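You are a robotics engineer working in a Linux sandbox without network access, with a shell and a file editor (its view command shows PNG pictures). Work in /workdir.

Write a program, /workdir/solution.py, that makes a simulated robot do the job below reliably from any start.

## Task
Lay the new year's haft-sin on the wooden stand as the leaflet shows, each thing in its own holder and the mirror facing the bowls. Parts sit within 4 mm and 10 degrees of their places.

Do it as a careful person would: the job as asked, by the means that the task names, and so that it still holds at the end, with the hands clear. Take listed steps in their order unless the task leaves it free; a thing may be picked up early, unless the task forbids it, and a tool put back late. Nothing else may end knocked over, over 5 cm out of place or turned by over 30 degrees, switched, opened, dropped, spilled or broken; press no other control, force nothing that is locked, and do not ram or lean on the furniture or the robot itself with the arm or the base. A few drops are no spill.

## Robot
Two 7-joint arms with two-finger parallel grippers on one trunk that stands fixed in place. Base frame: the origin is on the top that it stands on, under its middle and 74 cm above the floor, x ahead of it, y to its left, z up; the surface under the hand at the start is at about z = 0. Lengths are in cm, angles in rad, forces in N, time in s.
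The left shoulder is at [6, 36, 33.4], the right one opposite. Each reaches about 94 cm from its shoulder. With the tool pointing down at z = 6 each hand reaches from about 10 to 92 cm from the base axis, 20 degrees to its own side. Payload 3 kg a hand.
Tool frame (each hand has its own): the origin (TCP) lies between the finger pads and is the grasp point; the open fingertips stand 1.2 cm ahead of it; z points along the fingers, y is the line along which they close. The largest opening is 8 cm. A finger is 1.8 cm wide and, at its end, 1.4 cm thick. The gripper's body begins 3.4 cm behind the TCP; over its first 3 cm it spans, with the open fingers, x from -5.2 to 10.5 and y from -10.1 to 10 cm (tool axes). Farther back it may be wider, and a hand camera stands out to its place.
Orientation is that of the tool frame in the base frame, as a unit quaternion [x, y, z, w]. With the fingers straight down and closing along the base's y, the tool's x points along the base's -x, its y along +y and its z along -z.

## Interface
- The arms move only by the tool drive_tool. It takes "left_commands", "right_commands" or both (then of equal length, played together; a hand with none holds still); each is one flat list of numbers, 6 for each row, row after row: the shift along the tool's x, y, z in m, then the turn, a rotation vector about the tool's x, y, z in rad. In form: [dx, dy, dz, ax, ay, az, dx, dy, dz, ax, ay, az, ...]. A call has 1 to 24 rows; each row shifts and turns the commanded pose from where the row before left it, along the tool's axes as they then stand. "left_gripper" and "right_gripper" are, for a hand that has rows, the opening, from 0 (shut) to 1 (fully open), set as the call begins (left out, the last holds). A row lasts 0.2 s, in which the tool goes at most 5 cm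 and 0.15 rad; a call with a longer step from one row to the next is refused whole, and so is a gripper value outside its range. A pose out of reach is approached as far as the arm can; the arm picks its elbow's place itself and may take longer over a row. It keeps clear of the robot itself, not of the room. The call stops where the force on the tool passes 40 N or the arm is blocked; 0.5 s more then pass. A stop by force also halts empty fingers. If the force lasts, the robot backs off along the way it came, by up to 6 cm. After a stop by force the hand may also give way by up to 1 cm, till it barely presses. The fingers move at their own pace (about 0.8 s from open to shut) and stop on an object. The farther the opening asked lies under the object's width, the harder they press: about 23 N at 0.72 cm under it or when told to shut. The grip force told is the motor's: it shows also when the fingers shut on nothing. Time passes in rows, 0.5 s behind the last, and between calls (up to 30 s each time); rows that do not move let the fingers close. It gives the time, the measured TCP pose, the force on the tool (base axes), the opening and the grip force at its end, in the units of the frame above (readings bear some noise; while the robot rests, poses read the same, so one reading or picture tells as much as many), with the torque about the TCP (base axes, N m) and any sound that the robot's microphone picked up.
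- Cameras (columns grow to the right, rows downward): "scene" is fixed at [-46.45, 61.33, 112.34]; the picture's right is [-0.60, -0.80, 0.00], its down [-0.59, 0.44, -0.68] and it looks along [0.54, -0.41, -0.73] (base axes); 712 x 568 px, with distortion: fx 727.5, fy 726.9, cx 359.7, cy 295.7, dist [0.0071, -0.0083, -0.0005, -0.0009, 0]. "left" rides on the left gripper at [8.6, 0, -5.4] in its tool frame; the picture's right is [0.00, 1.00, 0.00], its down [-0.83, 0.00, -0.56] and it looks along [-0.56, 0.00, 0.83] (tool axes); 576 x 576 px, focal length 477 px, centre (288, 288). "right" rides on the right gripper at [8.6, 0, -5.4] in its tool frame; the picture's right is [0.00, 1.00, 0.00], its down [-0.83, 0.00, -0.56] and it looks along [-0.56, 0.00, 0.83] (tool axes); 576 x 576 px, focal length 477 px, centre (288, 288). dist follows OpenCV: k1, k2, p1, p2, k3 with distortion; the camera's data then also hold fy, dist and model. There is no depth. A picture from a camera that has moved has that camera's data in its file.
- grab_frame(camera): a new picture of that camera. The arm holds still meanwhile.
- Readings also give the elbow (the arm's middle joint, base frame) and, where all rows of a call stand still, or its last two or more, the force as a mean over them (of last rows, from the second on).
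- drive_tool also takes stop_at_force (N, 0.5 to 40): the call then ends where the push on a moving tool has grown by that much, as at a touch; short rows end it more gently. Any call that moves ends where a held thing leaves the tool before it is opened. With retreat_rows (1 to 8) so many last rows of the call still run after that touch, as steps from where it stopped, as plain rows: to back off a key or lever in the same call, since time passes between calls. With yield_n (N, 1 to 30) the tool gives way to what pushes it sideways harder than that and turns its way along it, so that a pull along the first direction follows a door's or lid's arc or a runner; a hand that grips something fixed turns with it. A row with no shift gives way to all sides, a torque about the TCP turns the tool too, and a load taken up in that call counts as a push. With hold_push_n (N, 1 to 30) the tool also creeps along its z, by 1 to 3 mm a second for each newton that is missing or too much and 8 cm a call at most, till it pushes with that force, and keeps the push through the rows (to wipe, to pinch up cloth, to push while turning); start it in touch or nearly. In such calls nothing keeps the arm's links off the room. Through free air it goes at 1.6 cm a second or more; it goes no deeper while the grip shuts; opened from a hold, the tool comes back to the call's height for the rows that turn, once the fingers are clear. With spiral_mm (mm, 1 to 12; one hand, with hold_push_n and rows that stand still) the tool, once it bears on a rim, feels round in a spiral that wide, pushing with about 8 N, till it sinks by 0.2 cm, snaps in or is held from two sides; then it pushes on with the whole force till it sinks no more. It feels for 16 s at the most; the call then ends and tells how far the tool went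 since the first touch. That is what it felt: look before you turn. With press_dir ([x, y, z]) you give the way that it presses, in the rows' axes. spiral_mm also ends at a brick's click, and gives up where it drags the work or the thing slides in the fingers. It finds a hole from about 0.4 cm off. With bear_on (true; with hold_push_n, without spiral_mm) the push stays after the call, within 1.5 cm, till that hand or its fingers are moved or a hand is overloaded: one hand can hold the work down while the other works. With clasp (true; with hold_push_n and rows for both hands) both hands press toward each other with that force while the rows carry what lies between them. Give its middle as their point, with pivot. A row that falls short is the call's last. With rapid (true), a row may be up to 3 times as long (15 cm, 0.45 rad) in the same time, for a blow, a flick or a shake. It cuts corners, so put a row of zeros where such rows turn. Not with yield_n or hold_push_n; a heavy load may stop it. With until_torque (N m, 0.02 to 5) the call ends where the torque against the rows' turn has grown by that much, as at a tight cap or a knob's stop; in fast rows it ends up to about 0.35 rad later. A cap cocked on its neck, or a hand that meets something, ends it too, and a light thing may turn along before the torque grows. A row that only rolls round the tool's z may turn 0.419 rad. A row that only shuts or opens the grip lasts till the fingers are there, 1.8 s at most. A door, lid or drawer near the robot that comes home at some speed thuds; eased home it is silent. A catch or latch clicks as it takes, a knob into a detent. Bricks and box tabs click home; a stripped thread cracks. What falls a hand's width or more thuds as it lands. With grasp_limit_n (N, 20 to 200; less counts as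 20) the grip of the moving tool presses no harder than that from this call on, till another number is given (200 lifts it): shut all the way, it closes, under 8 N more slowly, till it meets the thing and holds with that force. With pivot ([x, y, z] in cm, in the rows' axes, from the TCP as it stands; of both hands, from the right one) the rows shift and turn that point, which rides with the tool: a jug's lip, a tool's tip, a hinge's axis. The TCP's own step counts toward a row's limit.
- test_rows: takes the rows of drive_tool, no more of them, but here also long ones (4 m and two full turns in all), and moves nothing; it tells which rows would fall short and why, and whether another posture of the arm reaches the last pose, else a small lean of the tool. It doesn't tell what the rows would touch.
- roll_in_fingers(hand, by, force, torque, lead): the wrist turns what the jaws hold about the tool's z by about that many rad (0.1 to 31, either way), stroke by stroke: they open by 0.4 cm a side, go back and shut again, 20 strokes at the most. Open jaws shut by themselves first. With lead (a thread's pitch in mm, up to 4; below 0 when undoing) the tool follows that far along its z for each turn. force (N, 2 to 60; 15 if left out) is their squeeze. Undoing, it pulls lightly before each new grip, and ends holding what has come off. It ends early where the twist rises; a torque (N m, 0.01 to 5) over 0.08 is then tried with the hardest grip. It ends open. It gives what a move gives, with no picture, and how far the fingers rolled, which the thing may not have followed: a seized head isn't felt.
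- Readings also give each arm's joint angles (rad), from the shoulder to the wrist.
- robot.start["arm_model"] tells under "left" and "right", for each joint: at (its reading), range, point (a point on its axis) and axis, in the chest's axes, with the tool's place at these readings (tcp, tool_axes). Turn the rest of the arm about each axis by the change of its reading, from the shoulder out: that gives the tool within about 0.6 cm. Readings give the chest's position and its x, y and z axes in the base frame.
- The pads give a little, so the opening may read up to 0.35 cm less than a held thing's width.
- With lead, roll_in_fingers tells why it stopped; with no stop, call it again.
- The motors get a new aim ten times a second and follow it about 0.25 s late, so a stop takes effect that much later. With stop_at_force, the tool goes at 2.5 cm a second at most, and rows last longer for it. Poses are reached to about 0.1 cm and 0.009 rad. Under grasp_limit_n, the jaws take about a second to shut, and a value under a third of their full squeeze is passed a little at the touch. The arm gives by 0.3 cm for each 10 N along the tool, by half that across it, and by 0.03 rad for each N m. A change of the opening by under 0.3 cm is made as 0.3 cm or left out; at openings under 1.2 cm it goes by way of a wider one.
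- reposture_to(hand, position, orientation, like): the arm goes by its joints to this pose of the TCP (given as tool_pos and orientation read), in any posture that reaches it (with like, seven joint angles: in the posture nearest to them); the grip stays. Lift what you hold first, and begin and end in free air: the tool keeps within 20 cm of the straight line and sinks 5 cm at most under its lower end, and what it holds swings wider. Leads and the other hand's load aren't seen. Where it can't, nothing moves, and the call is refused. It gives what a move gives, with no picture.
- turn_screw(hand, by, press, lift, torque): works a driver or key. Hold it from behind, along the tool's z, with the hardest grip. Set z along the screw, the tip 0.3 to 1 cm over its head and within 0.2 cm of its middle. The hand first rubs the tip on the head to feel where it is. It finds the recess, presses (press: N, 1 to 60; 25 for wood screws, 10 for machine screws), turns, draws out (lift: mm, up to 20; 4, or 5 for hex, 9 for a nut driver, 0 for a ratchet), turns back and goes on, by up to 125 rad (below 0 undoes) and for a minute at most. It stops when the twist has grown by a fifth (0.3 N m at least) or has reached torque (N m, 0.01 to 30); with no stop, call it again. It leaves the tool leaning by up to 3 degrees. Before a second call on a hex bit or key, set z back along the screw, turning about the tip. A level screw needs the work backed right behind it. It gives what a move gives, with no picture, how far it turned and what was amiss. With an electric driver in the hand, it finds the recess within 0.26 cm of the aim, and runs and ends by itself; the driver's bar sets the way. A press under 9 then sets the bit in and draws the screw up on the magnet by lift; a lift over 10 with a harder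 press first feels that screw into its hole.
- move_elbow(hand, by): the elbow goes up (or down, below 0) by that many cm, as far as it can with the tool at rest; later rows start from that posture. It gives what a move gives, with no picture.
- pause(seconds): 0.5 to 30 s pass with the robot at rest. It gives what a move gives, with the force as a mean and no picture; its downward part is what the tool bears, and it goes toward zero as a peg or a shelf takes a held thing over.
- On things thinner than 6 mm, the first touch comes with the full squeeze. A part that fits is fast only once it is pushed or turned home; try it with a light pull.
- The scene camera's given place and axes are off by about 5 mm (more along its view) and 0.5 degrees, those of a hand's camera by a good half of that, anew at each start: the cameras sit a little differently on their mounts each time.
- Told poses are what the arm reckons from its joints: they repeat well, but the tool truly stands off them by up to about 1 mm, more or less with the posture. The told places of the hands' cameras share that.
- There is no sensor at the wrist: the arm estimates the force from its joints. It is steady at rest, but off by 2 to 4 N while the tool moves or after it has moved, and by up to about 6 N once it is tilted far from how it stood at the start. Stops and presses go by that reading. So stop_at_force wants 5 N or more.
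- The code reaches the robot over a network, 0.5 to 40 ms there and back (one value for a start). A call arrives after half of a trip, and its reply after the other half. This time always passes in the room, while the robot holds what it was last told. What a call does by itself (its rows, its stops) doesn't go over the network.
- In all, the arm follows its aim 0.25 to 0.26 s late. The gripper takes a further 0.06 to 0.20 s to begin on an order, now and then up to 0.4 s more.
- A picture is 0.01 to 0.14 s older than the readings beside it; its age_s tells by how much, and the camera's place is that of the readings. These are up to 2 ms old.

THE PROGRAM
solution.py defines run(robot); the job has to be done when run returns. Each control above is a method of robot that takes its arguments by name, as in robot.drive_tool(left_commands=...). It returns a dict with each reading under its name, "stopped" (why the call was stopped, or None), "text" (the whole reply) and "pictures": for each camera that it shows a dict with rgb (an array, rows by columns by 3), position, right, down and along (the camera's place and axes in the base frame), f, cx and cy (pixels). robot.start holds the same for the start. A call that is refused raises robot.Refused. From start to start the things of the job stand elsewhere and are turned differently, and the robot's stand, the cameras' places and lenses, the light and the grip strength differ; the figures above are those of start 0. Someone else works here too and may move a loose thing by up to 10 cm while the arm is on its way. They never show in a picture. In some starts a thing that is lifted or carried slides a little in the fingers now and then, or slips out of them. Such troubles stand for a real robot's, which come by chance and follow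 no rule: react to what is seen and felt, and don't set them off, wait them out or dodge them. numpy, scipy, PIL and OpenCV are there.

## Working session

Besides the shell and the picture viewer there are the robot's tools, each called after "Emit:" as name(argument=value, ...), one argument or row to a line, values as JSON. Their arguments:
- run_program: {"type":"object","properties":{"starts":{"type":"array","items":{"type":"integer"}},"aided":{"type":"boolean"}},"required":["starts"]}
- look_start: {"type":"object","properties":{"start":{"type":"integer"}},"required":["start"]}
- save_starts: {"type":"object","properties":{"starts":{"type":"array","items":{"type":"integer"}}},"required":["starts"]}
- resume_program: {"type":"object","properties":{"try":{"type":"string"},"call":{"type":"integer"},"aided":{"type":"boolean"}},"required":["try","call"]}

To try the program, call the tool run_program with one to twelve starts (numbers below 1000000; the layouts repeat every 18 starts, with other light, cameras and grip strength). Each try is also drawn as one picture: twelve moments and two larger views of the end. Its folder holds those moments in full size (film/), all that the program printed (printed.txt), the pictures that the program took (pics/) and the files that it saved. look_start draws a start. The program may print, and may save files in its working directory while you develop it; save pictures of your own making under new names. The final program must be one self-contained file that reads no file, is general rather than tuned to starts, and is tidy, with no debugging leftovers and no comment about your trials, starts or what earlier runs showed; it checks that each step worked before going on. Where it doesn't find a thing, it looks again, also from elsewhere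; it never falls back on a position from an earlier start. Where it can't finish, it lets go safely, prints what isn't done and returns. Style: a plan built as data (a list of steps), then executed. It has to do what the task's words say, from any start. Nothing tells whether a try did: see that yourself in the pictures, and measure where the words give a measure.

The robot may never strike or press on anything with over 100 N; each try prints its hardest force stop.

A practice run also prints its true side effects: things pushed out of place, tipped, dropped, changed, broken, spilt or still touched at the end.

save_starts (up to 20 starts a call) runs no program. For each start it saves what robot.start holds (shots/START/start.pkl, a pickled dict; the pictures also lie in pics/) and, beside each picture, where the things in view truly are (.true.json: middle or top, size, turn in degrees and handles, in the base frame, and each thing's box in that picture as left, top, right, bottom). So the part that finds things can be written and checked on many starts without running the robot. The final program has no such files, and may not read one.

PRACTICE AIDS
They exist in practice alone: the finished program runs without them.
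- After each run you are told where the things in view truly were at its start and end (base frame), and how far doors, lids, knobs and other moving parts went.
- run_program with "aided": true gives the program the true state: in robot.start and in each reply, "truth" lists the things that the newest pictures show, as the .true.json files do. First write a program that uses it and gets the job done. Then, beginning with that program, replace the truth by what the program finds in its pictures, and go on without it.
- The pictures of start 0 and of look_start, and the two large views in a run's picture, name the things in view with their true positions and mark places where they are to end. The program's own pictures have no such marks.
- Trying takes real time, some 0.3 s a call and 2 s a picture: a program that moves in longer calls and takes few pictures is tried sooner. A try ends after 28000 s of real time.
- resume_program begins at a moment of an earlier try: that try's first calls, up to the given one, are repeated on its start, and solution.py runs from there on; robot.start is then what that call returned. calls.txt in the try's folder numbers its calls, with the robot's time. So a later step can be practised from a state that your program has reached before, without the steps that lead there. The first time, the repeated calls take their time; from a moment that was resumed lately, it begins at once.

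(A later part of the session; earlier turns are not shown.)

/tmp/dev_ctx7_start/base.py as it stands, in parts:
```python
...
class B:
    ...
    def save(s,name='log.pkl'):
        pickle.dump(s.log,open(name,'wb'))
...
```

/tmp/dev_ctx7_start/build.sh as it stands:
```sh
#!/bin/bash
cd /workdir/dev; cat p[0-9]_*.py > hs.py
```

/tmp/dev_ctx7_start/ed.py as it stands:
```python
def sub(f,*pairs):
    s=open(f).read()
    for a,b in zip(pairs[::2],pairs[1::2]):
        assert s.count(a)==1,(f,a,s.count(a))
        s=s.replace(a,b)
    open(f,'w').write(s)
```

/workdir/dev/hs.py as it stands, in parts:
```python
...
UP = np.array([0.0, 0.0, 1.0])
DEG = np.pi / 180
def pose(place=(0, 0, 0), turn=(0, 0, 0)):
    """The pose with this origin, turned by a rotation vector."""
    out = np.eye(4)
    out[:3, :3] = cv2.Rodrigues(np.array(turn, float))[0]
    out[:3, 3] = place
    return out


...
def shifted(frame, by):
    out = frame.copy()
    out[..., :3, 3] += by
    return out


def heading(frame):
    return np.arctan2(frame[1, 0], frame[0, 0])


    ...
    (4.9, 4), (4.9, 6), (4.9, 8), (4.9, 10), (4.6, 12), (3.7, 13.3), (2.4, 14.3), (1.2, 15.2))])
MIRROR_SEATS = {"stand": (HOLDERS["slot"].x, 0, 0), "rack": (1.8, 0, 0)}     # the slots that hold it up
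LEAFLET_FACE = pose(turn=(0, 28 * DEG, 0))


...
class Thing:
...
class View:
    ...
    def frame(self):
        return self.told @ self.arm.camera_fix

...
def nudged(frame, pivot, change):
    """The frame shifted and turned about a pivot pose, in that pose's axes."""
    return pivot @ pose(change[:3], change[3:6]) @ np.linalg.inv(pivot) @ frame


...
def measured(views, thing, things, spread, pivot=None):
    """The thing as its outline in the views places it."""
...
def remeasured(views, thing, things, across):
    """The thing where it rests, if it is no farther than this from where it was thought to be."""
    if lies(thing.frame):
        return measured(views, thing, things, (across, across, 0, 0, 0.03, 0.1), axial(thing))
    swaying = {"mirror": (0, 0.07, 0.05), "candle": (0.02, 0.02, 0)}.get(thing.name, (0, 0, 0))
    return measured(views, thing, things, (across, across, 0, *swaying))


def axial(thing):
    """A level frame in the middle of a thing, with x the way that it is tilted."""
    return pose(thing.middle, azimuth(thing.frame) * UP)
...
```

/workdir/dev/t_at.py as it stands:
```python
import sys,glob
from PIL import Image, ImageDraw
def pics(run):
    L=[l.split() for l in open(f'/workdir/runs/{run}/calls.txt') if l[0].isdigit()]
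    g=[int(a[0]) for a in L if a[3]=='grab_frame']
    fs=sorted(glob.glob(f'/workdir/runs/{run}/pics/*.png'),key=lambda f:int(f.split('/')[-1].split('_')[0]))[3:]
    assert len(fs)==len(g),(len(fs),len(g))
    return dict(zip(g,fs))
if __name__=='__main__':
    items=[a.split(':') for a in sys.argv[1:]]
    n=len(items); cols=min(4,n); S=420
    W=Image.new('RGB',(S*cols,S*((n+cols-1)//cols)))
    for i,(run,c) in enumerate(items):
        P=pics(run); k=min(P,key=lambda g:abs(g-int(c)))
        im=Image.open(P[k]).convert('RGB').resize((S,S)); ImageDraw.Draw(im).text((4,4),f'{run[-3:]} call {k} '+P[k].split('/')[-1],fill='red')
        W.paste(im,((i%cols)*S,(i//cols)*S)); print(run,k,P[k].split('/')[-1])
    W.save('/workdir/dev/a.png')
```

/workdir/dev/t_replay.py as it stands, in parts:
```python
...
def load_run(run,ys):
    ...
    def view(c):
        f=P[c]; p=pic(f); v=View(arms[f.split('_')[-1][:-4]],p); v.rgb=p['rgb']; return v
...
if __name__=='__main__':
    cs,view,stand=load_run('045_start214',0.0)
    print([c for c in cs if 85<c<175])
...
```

View /workdir/dev/a.png

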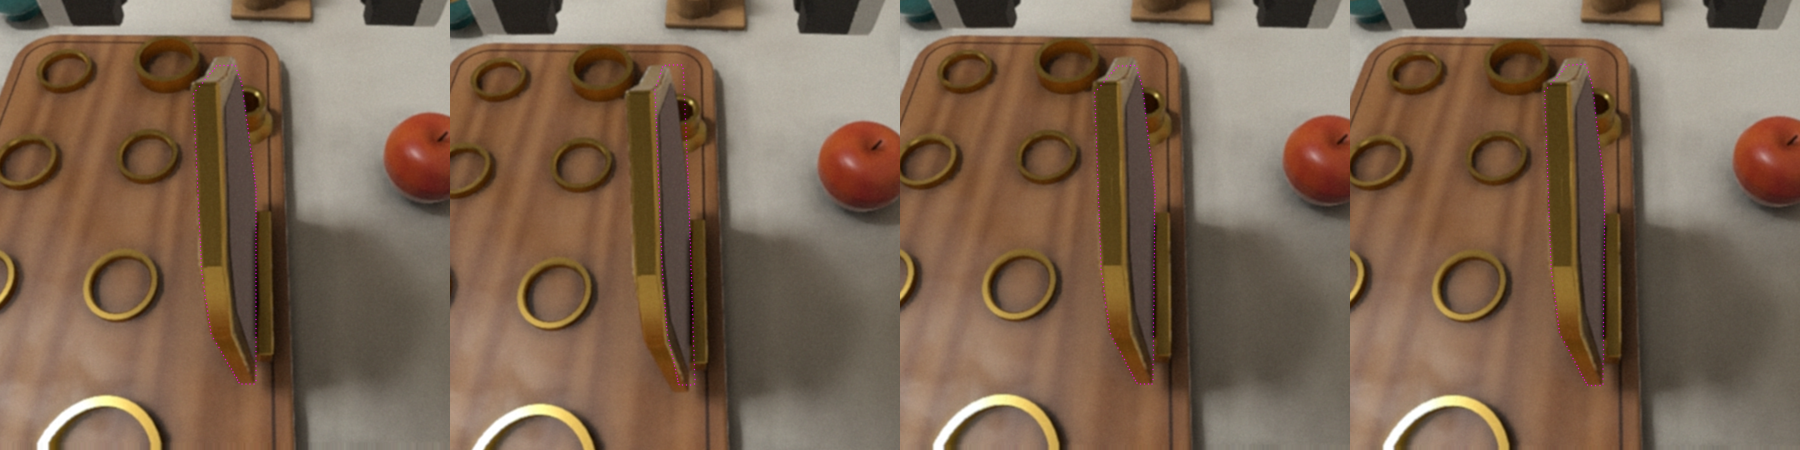

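```bash
cd /workdir; python3 dev/t_at.py 043_start204:167 043_start204:182 043_start204:329 043_start204:342 044_start209:154 044_start209:170 044_start211:176 044_start211:186 044_start211:188 044_start211:243 044_start211:297 044_start211:311
```

```text
043_start204 167 198_left.png
043_start204 182 215_left.png
043_start204 329 373_left.png
043_start204 343 388_left.png
044_start209 154 183_right.png
044_start209 170 201_right.png
044_start211 180 213_left.png
044_start211 190 224_right.png
044_start211 190 224_right.png
044_start211 243 282_right.png
044_start211 297 340_right.png
044_start211 311 355_left.png
```

View /workdir/dev/a.png

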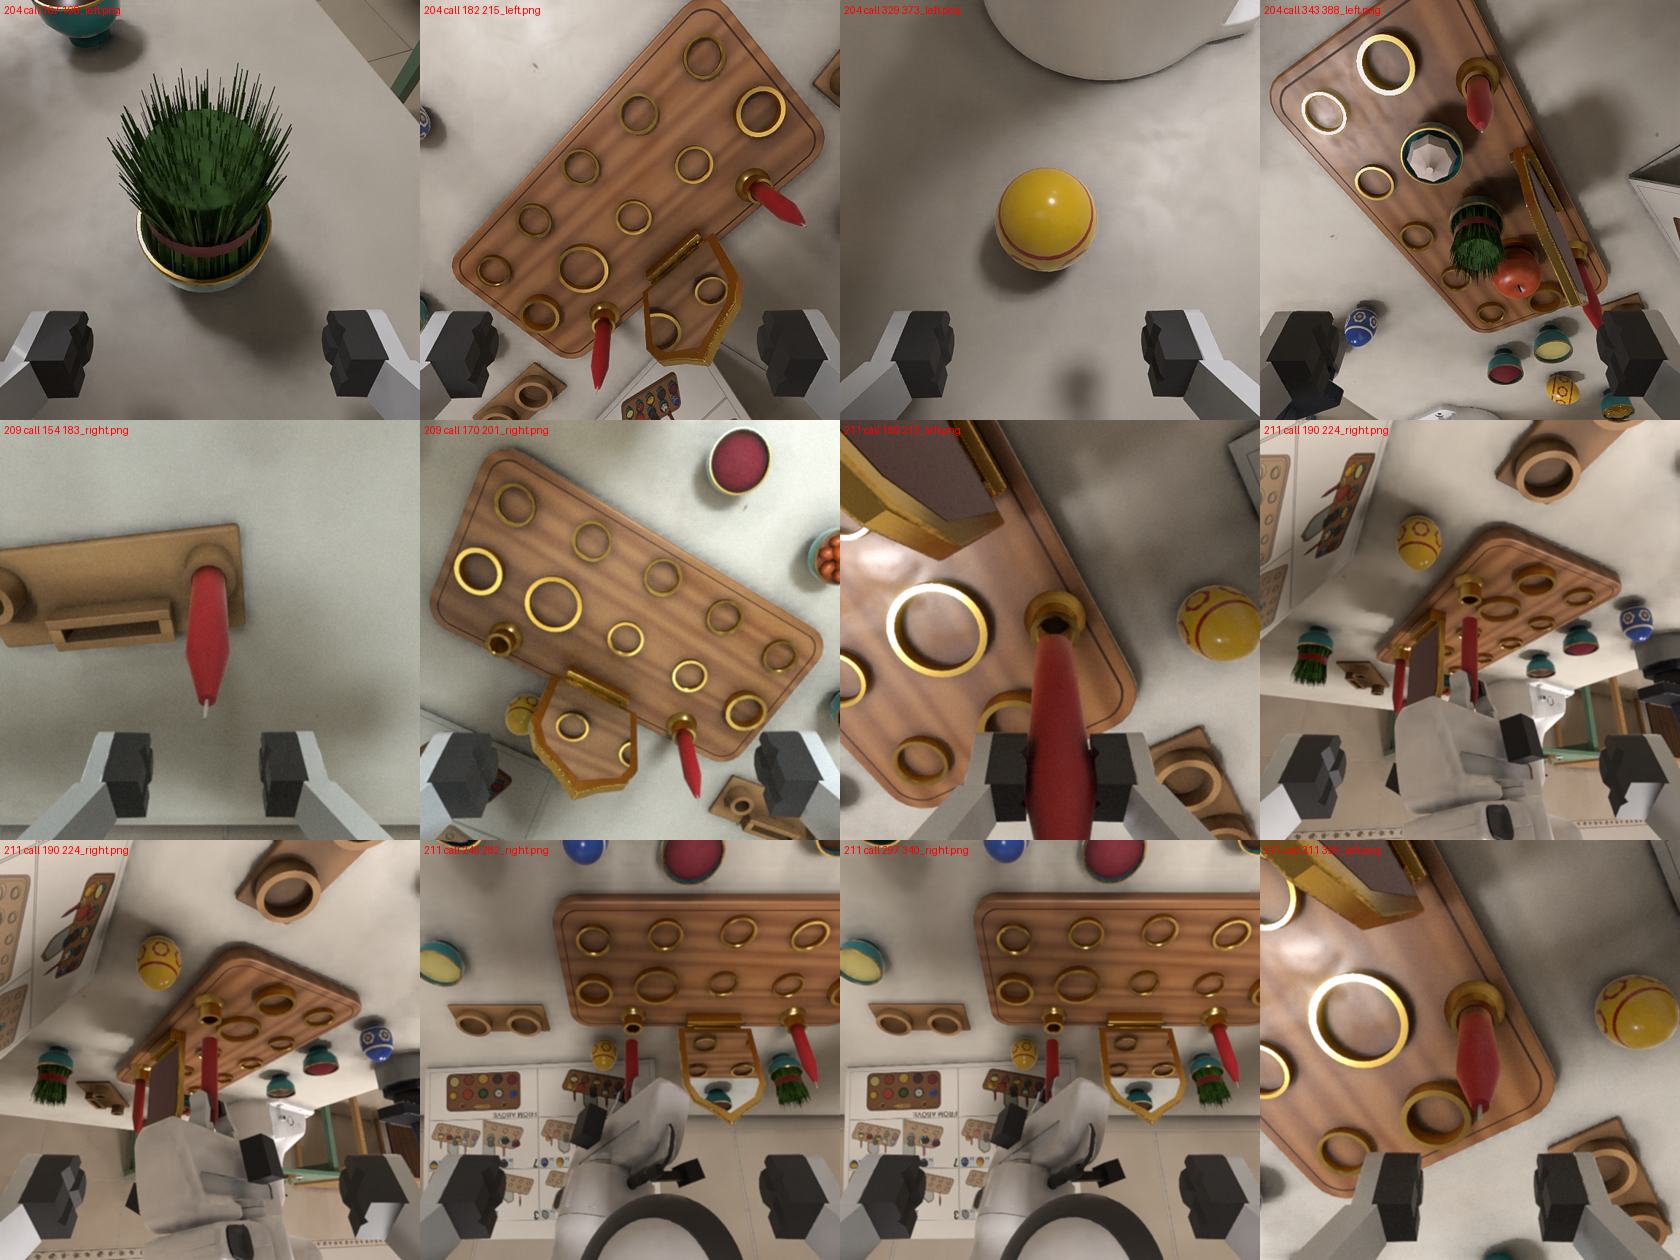

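```bash
cd /workdir/dev && export OMP_NUM_THREADS=1 OPENBLAS_NUM_THREADS=1; mkdir -p bak15 && cp p?_*.py hs.py bak15/ && python3 - <<'E'
from ed import sub
sub('p4_find.py','''    swaying = {"mirror": (0, 0.07, 0.05), "candle": (0.02, 0.02, 0)}.get(thing.name, (0, 0, 0))
    return measured(views, thing, things, (across, across, 0, *swaying))
''','''    swaying = {"mirror": (0, 0.07, 0.05), "candle": (0.02, 0.02, 0)}.get(thing.name, (0, 0, 0))
    leaning = [replace(thing, frame=pose(thing.place, heading(thing.frame) * UP) @ pose(turn=(0, lean, 0)))
               for lean in (-MIRROR_LEAN, MIRROR_LEAN) if thing.name == "mirror"]
    fits = [measured(views, guess, things, (across, across, 0, *swaying)) for guess in (thing, *leaning)]
    return max(fits, key=lambda seen: seen.agreed + 0.1 * (seen is fits[0]))
''')
sub('p1_shapes.py','''# the slots that hold it up
''','''# the slots that hold it up
MIRROR_LEAN = 4.3 * DEG            # how far it can tip in a slot
''')
E
./build.sh; cat > t_lean.py <<'E'
from t_replay import *
import bak15.hs as old
M={200:(46.1,44.8,-89,10),201:(42.3,52.5,-105,20),202:(43.5,43.4,-84,10),203:(51.6,27.9,-123,-5),204:(41.1,41.7,-80,10),205:(44.9,35.9,-88,5),206:(44.1,14,-87,-20),207:(57.5,42.4,-77,10),208:(54.3,20.9,-73,-10),209:(49.1,11.3,-84,-20),210:(55.1,20.1,-111,0),211:(42.9,44.9,-58,10),212:(44.6,42,-87,5),213:(43.2,20.7,-103,-10),214:(44.9,32.4,-92,0),215:(52.5,13.8,-96,-10),216:(43.4,42.4,-100,10),217:(42.6,23.8,-65,-10)}
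import io,contextlib
def show(F):
    G=np.linalg.inv(pose(F[:3,3],heading(F)*UP))@F
    return '%.2f %.2f lean %.1f'%(F[0,3],F[1,3],np.arctan2(G[0,2],G[2,2])/DEG)
for s,(x,y,a,ys) in M.items():
    run=glob.glob(f'/workdir/runs/04[345]_start{s}')[0].split('/')[-1]
    with contextlib.redirect_stdout(io.StringIO()): cs,view,stand=load_run(run,ys)
    L=[l.split() for l in open(f'/workdir/runs/{run}/calls.txt') if l[0].isdigit()]
    t=[int(l[0]) for l in L if l[3]=='test_rows']
    cases=[(c,pose((x,y,0.8),(a+90)*DEG*UP)) for c in [c for c in cs if c>t[0]][:2]]
    if s==214: cases+=[(c,pose((41.14,-0.07,1.8))) for k in t[1:6] for c in [c for c in cs if c>k][:2]]
    for c,F in cases:
        v=view(c); th=Thing('mirror',F)
        o=measured([v],th,[stand,th],(0.4,0.4,0,0,0.07,0.05)); n=remeasured([v],th,[stand,th],0.4)
        same=np.allclose(o.frame,n.frame)
        print(s,c,'old',show(o.frame),'q %.2f ag %.2f'%(o.quality,o.agreed),'' if same else '| new '+show(n.frame)+' q %.2f ag %.2f'%(n.quality,n.agreed))
E
python3 t_lean.py; python3 t_unused.py
```

```text
200 76 old 45.87 44.82 lean 0.6 q 1.00 ag 0.87 
200 80 old 45.95 44.77 lean 0.3 q 0.98 ag 0.88 
201 71 old 42.20 52.43 lean 0.2 q 1.00 ag 0.81 
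201 75 old 42.23 52.32 lean -0.1 q 1.00 ag 0.80 
202 74 old 43.45 43.46 lean -0.0 q 0.90 ag 0.85 
202 78 old 43.51 43.46 lean -0.2 q 0.75 ag 0.81 
203 68 old 51.65 27.99 lean 0.4 q 1.00 ag 0.88 
203 71 old 51.93 27.84 lean -1.2 q 0.76 ag 0.85 
204 66 old 41.12 41.88 lean 0.0 q 1.00 ag 0.87 
204 70 old 41.11 41.85 lean 0.1 q 0.90 ag 0.75 | new 41.15 41.81 lean -0.1 q 0.90 ag 0.88
205 85 old 44.92 35.82 lean 0.1 q 1.00 ag 0.91 
205 89 old 44.93 35.97 lean 0.2 q 0.90 ag 0.82 
206 69 old 43.96 14.00 lean 0.4 q 1.00 ag 0.88 
206 73 old 43.99 14.09 lean 0.2 q 0.90 ag 0.87 
207 66 old 57.39 42.47 lean 0.6 q 0.89 ag 0.88 
207 70 old 57.49 42.46 lean 0.2 q 0.90 ag 0.87 
208 69 old 54.23 20.93 lean -0.2 q 0.90 ag 0.80 
208 73 old 54.24 21.00 lean 0.1 q 0.90 ag 0.72 
209 83 old 49.01 11.20 lean 0.3 q 0.90 ag 0.80 
209 87 old 49.06 11.28 lean 0.0 q 0.90 ag 0.77 
210 73 old 55.19 20.17 lean 0.1 q 1.00 ag 0.81 
210 77 old 55.22 20.22 lean 0.0 q 0.90 ag 0.82 
211 83 old 42.79 44.77 lean 0.3 q 0.88 ag 0.61 | new 42.84 44.83 lean 0.1 q 1.00 ag 0.72
211 87 old 42.63 44.89 lean 0.4 q 0.90 ag 0.78 
212 67 old 44.79 41.91 lean -0.0 q 0.90 ag 0.90 
212 71 old 44.75 42.05 lean -0.0 q 0.83 ag 0.84 
213 76 old 43.18 20.81 lean -0.1 q 1.00 ag 0.76 
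213 80 old 43.14 20.81 lean 0.0 q 0.83 ag 0.86 
214 83 old 45.07 32.39 lean -0.4 q 0.96 ag 0.91 
214 87 old 44.76 32.24 lean 0.5 q 1.00 ag 0.83 
214 163 old 41.17 -0.09 lean -1.1 q 0.14 ag 0.64 
214 167 old 41.27 0.15 lean -1.6 q 0.00 ag 0.58 
214 248 old 41.17 -0.15 lean -1.2 q 0.15 ag 0.65 
214 252 old 40.84 0.17 lean -0.0 q 0.01 ag 0.51 
214 333 old 41.18 0.02 lean -1.1 q 0.10 ag 0.67 
214 337 old 41.20 -0.12 lean -1.1 q 0.11 ag 0.54 
214 418 old 41.21 -0.13 lean -1.3 q 0.02 ag 0.60 
214 422 old 41.29 -0.14 lean -4.3 q 0.57 ag 0.87 
214 502 old 41.18 -0.14 lean -1.1 q 0.14 ag 0.66 | new 41.30 -0.34 lean -4.2 q 0.85 ag 0.80
214 506 old 41.29 -0.13 lean -4.3 q 0.60 ag 0.88 
215 64 old 52.48 13.89 lean 0.3 q 0.98 ag 0.86 
215 68 old 52.52 14.00 lean 0.1 q 0.90 ag 0.82 
216 67 old 43.33 42.26 lean 0.1 q 0.95 ag 0.87 
216 71 old 43.32 42.27 lean 0.0 q 0.91 ag 0.70 
217 70 old 42.44 24.05 lean 0.4 q 1.00 ag 0.93 
217 74 old 42.56 23.94 lean 0.1 q 0.90 ag 0.81 
local likely_frames score
local likely_frames score
def run
2211 [] []
```

```bash
cd /workdir/dev && export OMP_NUM_THREADS=1 OPENBLAS_NUM_THREADS=1; cat > t_lean2.py <<'E'
from t_replay import *
import io,contextlib
with contextlib.redirect_stdout(io.StringIO()): cs,view,stand=load_run('045_start214',0)
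V={c:view(c) for c in (116,163,167,248,252,333,337,418,422,502,506)}
rng=np.random.default_rng(1)
starts=[pose((41.14+rng.normal()*0.12,-0.07+rng.normal()*0.1,1.8),(0,0,rng.normal()*0.012)) for _ in range(5)]
for piv in (0,1.5):
  for sp in ((0.4,0.4,0,0,0.015,0.05),(0.4,0.4,0,0,0.015,0.02),(0.2,0.4,0,0,0.015,0.02),(0.2,0.2,0,0,0.015,0.02),(0.2,0.2,0,0,0.01,0.01)):
    row=[]
    for c,v in V.items():
        ok=0
        for F in starts:
            th=Thing('mirror',F); o=measured([v],th,[stand,th],(0.4,0.4,0,0,0.07,0.05))
            fits=[o]+[measured([v],replace(th,frame=nudged(F,shifted(F,piv*UP),np.r_[0,0,0,0,l*DEG,0])),[stand,th],sp) for l in(-4.3,4.3)]
            b=max(fits,key=lambda s:s.agreed+0.1*(s is o))
            ok+= b.there and abs(np.arctan2(b.frame[0,2],b.frame[2,2])/DEG+4.3)<0.8
        row.append(int(ok))
    print(piv,sp,row,sum(row))
E
python3 t_lean2.py
```

```text
0 (0.4, 0.4, 0, 0, 0.015, 0.05) [5, 5, 5, 4, 5, 5, 5, 5, 5, 5, 5] 54
0 (0.4, 0.4, 0, 0, 0.015, 0.02) [5, 5, 5, 4, 5, 5, 5, 5, 5, 5, 5] 54
0 (0.2, 0.4, 0, 0, 0.015, 0.02) [5, 5, 5, 3, 4, 5, 5, 5, 5, 4, 5] 51
0 (0.2, 0.2, 0, 0, 0.015, 0.02) [5, 5, 5, 4, 5, 5, 5, 5, 5, 5, 5] 54
0 (0.2, 0.2, 0, 0, 0.01, 0.01) [5, 5, 5, 3, 5, 5, 5, 5, 5, 4, 5] 52
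1.5 (0.4, 0.4, 0, 0, 0.015, 0.05) [5, 5, 5, 3, 5, 5, 5, 3, 5, 4, 5] 50
1.5 (0.4, 0.4, 0, 0, 0.015, 0.02) [5, 5, 5, 5, 5, 5, 5, 5, 5, 3, 5] 53
1.5 (0.2, 0.4, 0, 0, 0.015, 0.02) [5, 5, 5, 3, 5, 5, 5, 5, 5, 5, 5] 53
1.5 (0.2, 0.2, 0, 0, 0.015, 0.02) [5, 5, 5, 5, 5, 5, 5, 5, 5, 5, 5] 55
1.5 (0.2, 0.2, 0, 0, 0.01, 0.01) [5, 5, 5, 4, 5, 5, 5, 5, 5, 5, 5] 54
```

```bash
cd /workdir/dev && export OMP_NUM_THREADS=1 OPENBLAS_NUM_THREADS=1; python3 - <<'E'
from ed import sub
sub('p4_find.py','''    leaning = [replace(thing, frame=pose(thing.place, heading(thing.frame) * UP) @ pose(turn=(0, lean, 0)))
               for lean in (-MIRROR_LEAN, MIRROR_LEAN) if thing.name == "mirror"]
    fits = [measured(views, guess, things, (across, across, 0, *swaying)) for guess in (thing, *leaning)]
    return max(fits, key=lambda seen: seen.agreed + 0.1 * (seen is fits[0]))
''','''    seen = measured(views, thing, things, (across, across, 0, *swaying))
    for lean in (-MIRROR_LEAN, MIRROR_LEAN) if thing.name == "mirror" else ():
        frame = pose(thing.place, heading(thing.frame) * UP) @ pose(turn=(0, lean, 0))
        leaning = measured(views, replace(thing, frame=frame), things, (across, across, 0, 0, 0.015, 0.05))
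        if leaning.agreed > seen.agreed + 0.1:
            seen = leaning
    return seen
''')
E
./build.sh; python3 t_lean.py | grep -c old; python3 t_lean.py | grep new; python3 t_unused.py | tail -1; diff bak15/hs.py hs.py; cp hs.py ../solution.py
```

```text
46
214 163 old 41.17 -0.09 lean -1.1 q 0.14 ag 0.64 | new 41.29 -0.17 lean -4.2 q 0.85 ag 0.88
214 167 old 41.27 0.15 lean -1.6 q 0.00 ag 0.58 | new 41.30 -0.16 lean -4.3 q 0.53 ag 0.86
214 248 old 41.17 -0.15 lean -1.2 q 0.15 ag 0.65 | new 41.27 -0.23 lean -4.2 q 0.85 ag 0.83
214 252 old 40.84 0.17 lean -0.0 q 0.01 ag 0.51 | new 41.31 -0.15 lean -4.3 q 0.53 ag 0.87
214 333 old 41.18 0.02 lean -1.1 q 0.10 ag 0.67 | new 41.30 -0.18 lean -4.2 q 0.86 ag 0.85
214 337 old 41.20 -0.12 lean -1.1 q 0.11 ag 0.54 | new 41.29 -0.14 lean -4.2 q 0.51 ag 0.84
214 418 old 41.21 -0.13 lean -1.3 q 0.02 ag 0.60 | new 41.28 -0.18 lean -4.2 q 0.90 ag 0.85
214 502 old 41.18 -0.14 lean -1.1 q 0.14 ag 0.66 | new 41.30 -0.19 lean -4.3 q 0.83 ag 0.88
2214 [] []
314a315
> MIRROR_LEAN = 4.3 * DEG            # how far it can tip in a slot
1068c1069,1075
<     return measured(views, thing, things, (across, across, 0, *swaying))
---
>     seen = measured(views, thing, things, (across, across, 0, *swaying))
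>     for lean in (-MIRROR_LEAN, MIRROR_LEAN) if thing.name == "mirror" else ():
>         frame = pose(thing.place, heading(thing.frame) * UP) @ pose(turn=(0, lean, 0))
>         leaning = measured(views, replace(thing, frame=frame), things, (across, across, 0, 0, 0.015, 0.05))
>         if leaning.agreed > seen.agreed + 0.1:
>             seen = leaning
>     return seen
```

Emit:
run_program(
  starts=[214,300,301,302,303,304],
)

```text
start 214: the program ran to its end; ended at 1191 s after 690 calls; force stops 0; side effects: none; picture: runs/046_start214/film.png
truly, at the start (base frame, cm): sumac bowl middle [27.3, -45.6, 2.3], turned -44.0 degrees; samanu bowl middle [24.2, 36.9, 2.0], turned -87.0 degrees; coin bowl middle [16.7, -15.2, 2.0], turned 146.0 degrees; oleaster bowl middle [21.0, 25.2, 2.4], turned 93.0 degrees; vinegar bowl middle [25.5, -30.1, 1.8], turned 19.0 degrees; garlic bowl middle [42.7, -47.4, 2.9], turned 74.0 degrees; wheatgrass bowl middle [64.3, 21.1, 4.4], turned 115.0 degrees; small apple middle [52.5, 8.1, 2.6], turned -53.0 degrees; brass mirror middle [44.9, 32.4, 9.1], turned -92.0 degrees; red taper candle middle [42.1, 39.0, 6.3], turned -92.0 degrees; blue wooden egg middle [48.3, -9.7, 2.7], turned 154.0 degrees; red taper candle middle [41.7, 26.0, 6.3], turned -92.0 degrees; yellow wooden egg middle [50.5, -43.2, 2.7], turned 96.0 degrees; leaflet middle [65.6, -28.4, 13.3], turned -90.0 degrees; candle holder middle [43.1, 32.4, 1.4], turned -92.0 degrees; egg rest middle [43.0, -31.5, 1.0], turned -90.0 degrees
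truly, at the end (base frame, cm): sumac bowl middle [27.5, 15.9, 4.1], turned -148.0 degrees; samanu bowl middle [26.8, 7.9, 3.8], turned 113.0 degrees; coin bowl middle [26.5, -0.1, 3.8], turned 135.0 degrees; oleaster bowl middle [26.9, -8.1, 4.2], turned -99.0 degrees; vinegar bowl middle [27.6, -16.0, 3.6], turned 101.0 degrees; garlic bowl middle [34.4, 8.4, 4.7], turned 155.0 degrees; wheatgrass bowl middle [34.3, 0.0, 6.2], turned -146.0 degrees; small apple middle [34.5, -8.6, 4.4], turned 104.0 degrees; brass mirror middle [41.2, -0.1, 10.1], turned -90.0 degrees; red taper candle middle [40.8, -11.5, 7.3], turned -167.0 degrees; blue wooden egg middle [35.0, 16.4, 4.5], turned -156.0 degrees; red taper candle middle [40.8, 11.5, 7.3], turned -96.0 degrees; yellow wooden egg middle [35.1, -16.5, 4.5], turned 152.0 degrees

start 300: the program ran to its end; ended at 857 s after 540 calls; force stops 0; side effects: none; picture: runs/046_start300/film.png
truly, at the start (base frame, cm): sumac bowl middle [32.4, -35.2, 2.3], turned -35.0 degrees; samanu bowl middle [29.3, 29.1, 2.0], turned -13.0 degrees; coin bowl middle [38.7, -46.6, 2.0], turned 133.0 degrees; oleaster bowl middle [9.9, 8.1, 2.4], turned 2.0 degrees; garlic bowl middle [16.8, -20.5, 2.9], turned 62.0 degrees; wheatgrass bowl middle [10.1, -1.2, 4.4], turned -75.0 degrees; small apple middle [32.4, 43.1, 2.6], turned -139.0 degrees; brass mirror middle [55.1, 20.1, 9.1], turned -111.0 degrees; red taper candle middle [54.7, 27.3, 6.3], turned -111.0 degrees; blue wooden egg middle [28.1, -25.6, 2.7], turned 16.0 degrees; red taper candle middle [50.0, 15.2, 6.3], turned -111.0 degrees; yellow wooden egg middle [49.9, -21.3, 2.7], turned 15.0 degrees; leaflet middle [65.9, -22.6,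 13.3], turned -88.0 degrees; candle holder middle [53.5, 20.8, 1.4], turned -111.0 degrees; egg rest middle [43.0, -31.5, 1.0], turned -90.0 degrees; wooden stand middle [33.2, 0.0, 2.1], turned -90.0 degrees
truly, at the end (base frame, cm): sumac bowl middle [27.5, 16.1, 4.1], turned -95.0 degrees; samanu bowl middle [26.8, 8.1, 3.8], turned 43.0 degrees; coin bowl middle [26.3, 0.0, 3.8], turned -167.0 degrees; oleaster bowl middle [26.6, -8.0, 4.2], turned 38.0 degrees; vinegar bowl middle [27.4, -16.0, 3.6], turned -172.0 degrees; garlic bowl middle [34.4, 8.5, 4.7], turned 157.0 degrees; wheatgrass bowl middle [34.1, 0.2, 6.2], turned 170.0 degrees; small apple middle [34.7, -8.4, 4.4], turned 46.0 degrees; brass mirror middle [41.1, 0.1, 10.1], turned -90.0 degrees; red taper candle middle [40.7, -11.3, 7.3], turned -146.0 degrees; blue wooden egg middle [34.8, 16.5, 4.6], turned 62.0 degrees; red taper candle middle [40.7, 11.6, 7.3], turned -108.0 degrees; yellow wooden egg middle [34.9, -16.5, 4.5], turned -47.0 degrees

start 301: the program ran to its end; ended at 1108 s after 621 calls; force stops 0; side effects: none; picture: runs/046_start301/film.png
truly, at the start (base frame, cm): sumac bowl middle [17.5, 3.5, 2.3], turned 65.0 degrees; samanu bowl middle [15.0, 16.1, 2.0], turned -126.0 degrees; oleaster bowl middle [25.3, 35.5, 2.4], turned -94.0 degrees; vinegar bowl middle [30.4, -24.6, 1.8], turned 15.0 degrees; garlic bowl middle [14.3, -16.3, 2.9], turned 106.0 degrees; wheatgrass bowl middle [53.9, 24.9, 4.4], turned -15.0 degrees; small apple middle [25.0, 60.0, 2.6], turned -156.0 degrees; brass mirror middle [42.9, 44.9, 9.1], turned -58.0 degrees; red taper candle middle [36.9, 48.7, 6.3], turned -58.0 degrees; blue wooden egg middle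 [16.4, -5.8, 2.7], turned 112.0 degrees; red taper candle middle [43.8, 37.8, 6.3], turned -58.0 degrees; yellow wooden egg middle [49.2, -6.2, 2.7], turned 167.0 degrees; candle holder middle [41.3, 43.9, 1.4], turned -58.0 degrees; leaflet middle [65.0, -17.9, 13.3], turned -86.0 degrees; wooden stand middle [33.2, 10.0, 2.1], turned -90.0 degrees; egg rest middle [43.0, -21.5, 1.0], turned -90.0 degrees
truly, at the end (base frame, cm): sumac bowl middle [27.5, 25.9, 4.1], turned 48.0 degrees; samanu bowl middle [26.8, 18.0, 3.8], turned -89.0 degrees; coin bowl middle [26.4, 9.9, 3.8], turned 122.0 degrees; oleaster bowl middle [26.8, 1.9, 4.2], turned 79.0 degrees; vinegar bowl middle [27.6, -6.1, 3.6], turned 18.0 degrees; garlic bowl middle [34.6, 18.5, 4.7], turned 151.0 degrees; wheatgrass bowl middle [34.3, 10.0, 6.2], turned 125.0 degrees; small apple middle [34.6, 1.4, 4.4], turned 4.0 degrees; brass mirror middle [41.2, 9.9, 10.1], turned -90.0 degrees; red taper candle middle [40.8, -1.5, 7.3], turned -137.0 degrees; blue wooden egg middle [35.1, 26.5, 4.5], turned 175.0 degrees; red taper candle middle [40.8, 21.5, 7.3], turned -77.0 degrees; yellow wooden egg middle [35.0, -6.4, 4.6], turned 36.0 degrees

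start 302: the program ran to its end; ended at 996 s after 599 calls; force stops 0; side effects: none; picture: runs/046_start302/film.png
truly, at the start (base frame, cm): samanu bowl middle [54.0, 43.1, 2.0], turned 166.0 degrees; coin bowl middle [14.4, -22.7, 2.0], turned 147.0 degrees; oleaster bowl middle [32.9, 31.3, 2.4], turned 158.0 degrees; garlic bowl middle [17.4, -10.4, 2.9], turned -121.0 degrees; wheatgrass bowl middle [21.7, 39.2, 4.4], turned 58.0 degrees; small apple middle [55.4, 17.4, 2.6], turned 22.0 degrees; brass mirror middle [44.6, 42.0, 9.1], turned -87.0 degrees; red taper candle middle [41.3, 48.3, 6.3], turned -87.0 degrees; blue wooden egg middle [48.8, -3.3, 2.7], turned 13.0 degrees; red taper candle middle [42.0, 35.3, 6.3], turned -87.0 degrees; yellow wooden egg middle [50.0, -28.3, 2.7], turned 116.0 degrees; leaflet middle [64.6, -19.7, 13.3], turned -88.0 degrees; wooden stand middle [33.2, 5.0, 2.1], turned -90.0 degrees; candle holder middle [42.8, 41.9, 1.4], turned -87.0 degrees; egg rest middle [43.0, -26.5, 1.0], turned -90.0 degrees
truly, at the end (base frame, cm): sumac bowl middle [27.6, 20.9, 4.1], turned -66.0 degrees; samanu bowl middle [26.8, 12.9, 3.8], turned -118.0 degrees; coin bowl middle [26.4, 5.0, 3.8], turned -4.0 degrees; oleaster bowl middle [26.8, -3.1, 4.2], turned -37.0 degrees; vinegar bowl middle [27.6, -11.1, 3.6], turned 41.0 degrees; garlic bowl middle [34.6, 13.5, 4.7], turned 6.0 degrees; wheatgrass bowl middle [34.2, 4.9, 6.2], turned -86.0 degrees; small apple middle [34.5, -3.5, 4.4], turned 18.0 degrees; brass mirror middle [41.2, 5.0, 10.1], turned -90.0 degrees; red taper candle middle [40.8, -6.5, 7.3], turned -163.0 degrees; blue wooden egg middle [35.0, 21.5, 4.5], turned 36.0 degrees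; red taper candle middle [40.8, 16.5, 7.3], turned -119.0 degrees; yellow wooden egg middle [35.1, -11.5, 4.5], turned 35.0 degrees

start 303: the program ran to its end; ended at 841 s after 494 calls; force stops 1, the hardest at 40 N; side effects: none; picture: runs/046_start303/film.png
truly, at the start (base frame, cm): sumac bowl middle [10.9, -21.0, 2.3], turned 44.0 degrees; samanu bowl middle [31.1, 35.7, 2.0], turned -138.0 degrees; coin bowl middle [17.1, -45.8, 2.0], turned -99.0 degrees; oleaster bowl middle [11.4, 13.5, 2.4], turned -44.0 degrees; vinegar bowl middle [39.1, -57.7, 1.8], turned 149.0 degrees; garlic bowl middle [32.4, -46.4, 2.9], turned 164.0 degrees; wheatgrass bowl middle [48.7, 38.5, 4.4], turned -36.0 degrees; small apple middle [56.4, 14.5, 2.6], turned 45.0 degrees; brass mirror middle [43.2, 20.7, 9.1], turned -103.0 degrees; red taper candle middle [41.7, 27.7, 6.3], turned -103.0 degrees; blue wooden egg middle [48.9, -37.0, 2.7], turned 50.0 degrees; red taper candle middle [38.8, 15.1, 6.3], turned -103.0 degrees; yellow wooden egg middle [49.1, -24.1, 2.7], turned -63.0 degrees; leaflet middle [64.4, -33.7, 13.3], turned -89.0 degrees; candle holder middle [41.4, 21.1, 1.4], turned -103.0 degrees; wooden stand middle [33.2, -10.0, 2.1], turned -90.0 degrees
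truly, at the end (base frame, cm): sumac bowl middle [27.4, 6.0, 4.1], turned 32.0 degrees; samanu bowl middle [26.8, -2.1, 3.8], turned 62.0 degrees; garlic bowl middle [34.4, -1.5, 4.7], turned -25.0 degrees; blue wooden egg middle [35.0, 6.4, 4.5], turned 126.0 degrees

start 304: the program ran to its end; ended at 926 s after 545 calls; force stops 0; side effects: none; picture: runs/046_start304/film.png
truly, at the start (base frame, cm): sumac bowl middle [27.3, -45.6, 2.3], turned -44.0 degrees; samanu bowl middle [24.3, 36.9, 2.0], turned -87.0 degrees; coin bowl middle [16.7, -15.2, 2.0], turned 146.0 degrees; oleaster bowl middle [21.1, 25.2, 2.4], turned 93.0 degrees; vinegar bowl middle [25.5, -30.1, 1.8], turned 19.0 degrees; garlic bowl middle [42.7, -47.4, 2.9], turned 74.0 degrees; wheatgrass bowl middle [64.3, 21.1, 4.4], turned 115.0 degrees; small apple middle [52.5, 8.1, 2.6], turned -53.0 degrees; brass mirror middle [44.9, 32.4, 9.1], turned -92.0 degrees; red taper candle middle [42.1, 39.0, 6.3], turned -92.0 degrees; blue wooden egg middle [48.3, -9.7, 2.7], turned 154.0 degrees; red taper candle middle [41.7, 26.0, 6.3], turned -92.0 degrees; yellow wooden egg middle [50.5, -43.2, 2.7], turned 96.0 degrees; leaflet middle [65.6, -28.5, 13.3], turned -90.0 degrees; egg rest middle [43.0, -31.5, 1.0], turned -90.0 degrees; candle holder middle [43.1, 32.4, 1.4], turned -92.0 degrees
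truly, at the end (base frame, cm): sumac bowl middle [27.5, 15.9, 4.1], turned -148.0 degrees; samanu bowl middle [26.8, 7.9, 3.8], turned 113.0 degrees; coin bowl middle [26.5, 0.0, 3.8], turned 138.0 degrees; oleaster bowl middle [26.8, -8.0, 4.2], turned -90.0 degrees; vinegar bowl middle [27.5, -16.1, 3.6], turned 99.0 degrees; garlic bowl middle [34.4, 8.4, 4.7], turned 154.0 degrees; wheatgrass bowl middle [34.3, 0.0, 6.2], turned -150.0 degrees; small apple middle [34.5, -8.6, 4.4], turned -158.0 degrees; brass mirror middle [41.2, -0.1, 10.1], turned -90.0 degrees; red taper candle middle [40.8, -11.5, 7.3], turned 168.0 degrees; blue wooden egg middle [35.0, 16.4, 4.5], turned -150.0 degrees; red taper candle middle [40.8, 11.5, 7.3], turned -96.0 degrees; yellow wooden egg middle [35.0, -16.4, 4.5], turned 160.0 degrees
```

```bash
cd /workdir; cmp solution.py dev/hs.py && echo same; for d in runs/046_*; do echo "== $d: $(cat $d/printed.txt)"; done; cat > dev/t_seq.py <<'E'
import sys
ab={'drive_tool':'d','reposture_to':'R','pause':'p','grab_frame':'G','test_rows':'t'}
for d in sys.argv[1:]:
    L=[l.split() for l in open('/workdir/runs/'+d+'/calls.txt') if l[0].isdigit()]
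    s=''.join(ab.get(a[3],'?') for a in L).replace('pG','G_')
    print(d)
    for i in range(0,len(s),100): print('  %3d'%(i+1),s[i:i+100])
E
python3 dev/t_seq.py 046_start303; grep -v -E '^[0-9]+ [0-9.]+ s [a-z_]+$' runs/046_start303/calls.txt | head; python3 - <<'E'
from PIL import Image
import glob
W=Image.new('RGB',(480*3,480))
fs=sorted(glob.glob('runs/046_start303/pics/*.png'))
fs=[fs[-4],fs[-3],fs[-1]]
for i,f in enumerate(fs): W.paste(Image.open(f).convert('RGB').resize((480,480)),(i*480,0))
W.save('dev/a.png')
E
```

```text
same
== runs/046_start214: 
== runs/046_start300: 
== runs/046_start301: 
== runs/046_start302: 
== runs/046_start303: 
== runs/046_start304: 
046_start303
    1 ddRRRRRRG_RG_RG_RG_RRRG_RG_RG_RG_RG_RG_RG_RG_RRRRRG_RG_RG_RG_RRRRRRRRtG_ddG_ddddddRRRG_G_ddddRRRRddd
  101 G_ddRtG_ddG_ddddddG_ddddddG_ddRtG_ddG_dddddddG_ddddddG_ddRRtG_ddG_dddddddRRG_G_dddddRRRdddG_ddRRRRRt
  201 G_ddG_ddddddG_dddRdddG_ddRRRRtG_ddG_dddddddG_ddddddG_ddRG_RG_RG_RRRRRRtG_ddG_ddddddG_ddddddG_ddRRRRR
  301 RtG_ddG_ddddddG_ddddddG_ddRRRRRtG_ddG_dddddddG_ddddddG_ddRtG_ddG_ddddddG_ddddddG_ddRRRtG_ddG_ddddddG
  401 _ddddddG_ddRtG_ddG_ddddddG_dddddddG_ddRRRtG_ddG_dddddddG_dddddddG_ddRG_RG_RG_RG_dRG_RG_RG_RRRR
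```

View /workdir/dev/a.png

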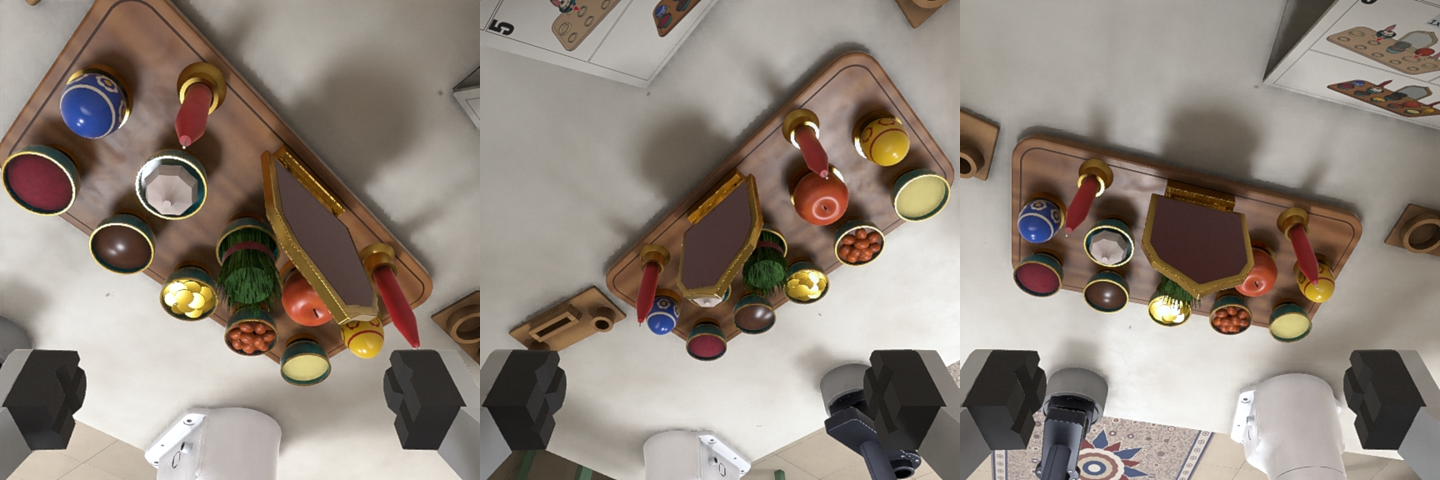

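```bash
cd /workdir; cat dev/wrapper.py; cat dev/sm2.sh dev/c.sh; cp dev/wrapper.py solution.py
```

```text
import sys; sys.path.insert(0,'/workdir/dev')
from tracer import run
#!/bin/bash
# one line per run: troubles, finds, moves
for d in /workdir/runs/$1_*; do awk -v d=$(basename $d) '/TROUBLE/ && !/refused/ && !/has slipped|do not hold/ {t=$0; sub(/ t [0-9].*/,"",t); sub(/ *TROUBLE /,"",t); gsub(/the /,"",t); t=substr(t,1,34); if(t!=lt) out=out " | " t; lt=t} /has slipped|do not hold/ {out=out " SLIP"} /FOUND/ {s=$0; match(s,/tilt [0-9]+/); f=substr(s,RSTART+5,RLENGTH-5); match(s,/truetilt [0-9]+/); out=out " F" f "/" substr(s,RSTART+9,RLENGTH-9)} /MAKE WAY/ {out=out " MW"} /NOT SEATED/ {out=out " ns"} /stopped/ && !/TROUBLE/ && !/it sank/ {out=out " STOP"} /VERDICT/ {v=substr($0,1,90)} /^END/ {e=$0} END{print d, v, e; print "    " substr(out,1,520)}' $d/trace.txt; done
#!/bin/bash
sed 's/np.float64//g;s/array//g;s/  */ /g' | cut -c1-${1:-160}
```

Emit:
run_program(
  starts=[303],
  aided=true,
)

```text
start 303: the program ran to its end; ended at 1088 s after 664 calls; force stops 0; side effects: none; picture: runs/047_start303/film.png
truly, at the start (base frame, cm): sumac bowl middle [10.9, -21.0, 2.3], turned 44.0 degrees; samanu bowl middle [31.1, 35.7, 2.0], turned -138.0 degrees; coin bowl middle [17.1, -45.8, 2.0], turned -99.0 degrees; oleaster bowl middle [11.4, 13.5, 2.4], turned -44.0 degrees; vinegar bowl middle [39.1, -57.7, 1.8], turned 149.0 degrees; garlic bowl middle [32.4, -46.4, 2.9], turned 164.0 degrees; wheatgrass bowl middle [48.7, 38.5, 4.4], turned -36.0 degrees; small apple middle [56.4, 14.5, 2.6], turned 45.0 degrees; brass mirror middle [43.2, 20.7, 9.1], turned -103.0 degrees; red taper candle middle [41.7, 27.7, 6.3],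 turned -103.0 degrees; blue wooden egg middle [48.9, -37.0, 2.7], turned 50.0 degrees; red taper candle middle [38.8, 15.1, 6.3], turned -103.0 degrees; yellow wooden egg middle [49.1, -24.1, 2.7], turned -63.0 degrees; leaflet middle [64.4, -33.7, 13.3], turned -89.0 degrees; candle holder middle [41.4, 21.1, 1.4], turned -103.0 degrees; wooden stand middle [33.2, -10.0, 2.1], turned -90.0 degrees
truly, at the end (base frame, cm): sumac bowl middle [27.5, 6.1, 4.1], turned 32.0 degrees; samanu bowl middle [26.7, -2.0, 3.8], turned 82.0 degrees; garlic bowl middle [34.5, -1.4, 4.7], turned -12.0 degrees; blue wooden egg middle [35.0, 6.5, 4.5], turned 126.0 degrees
```

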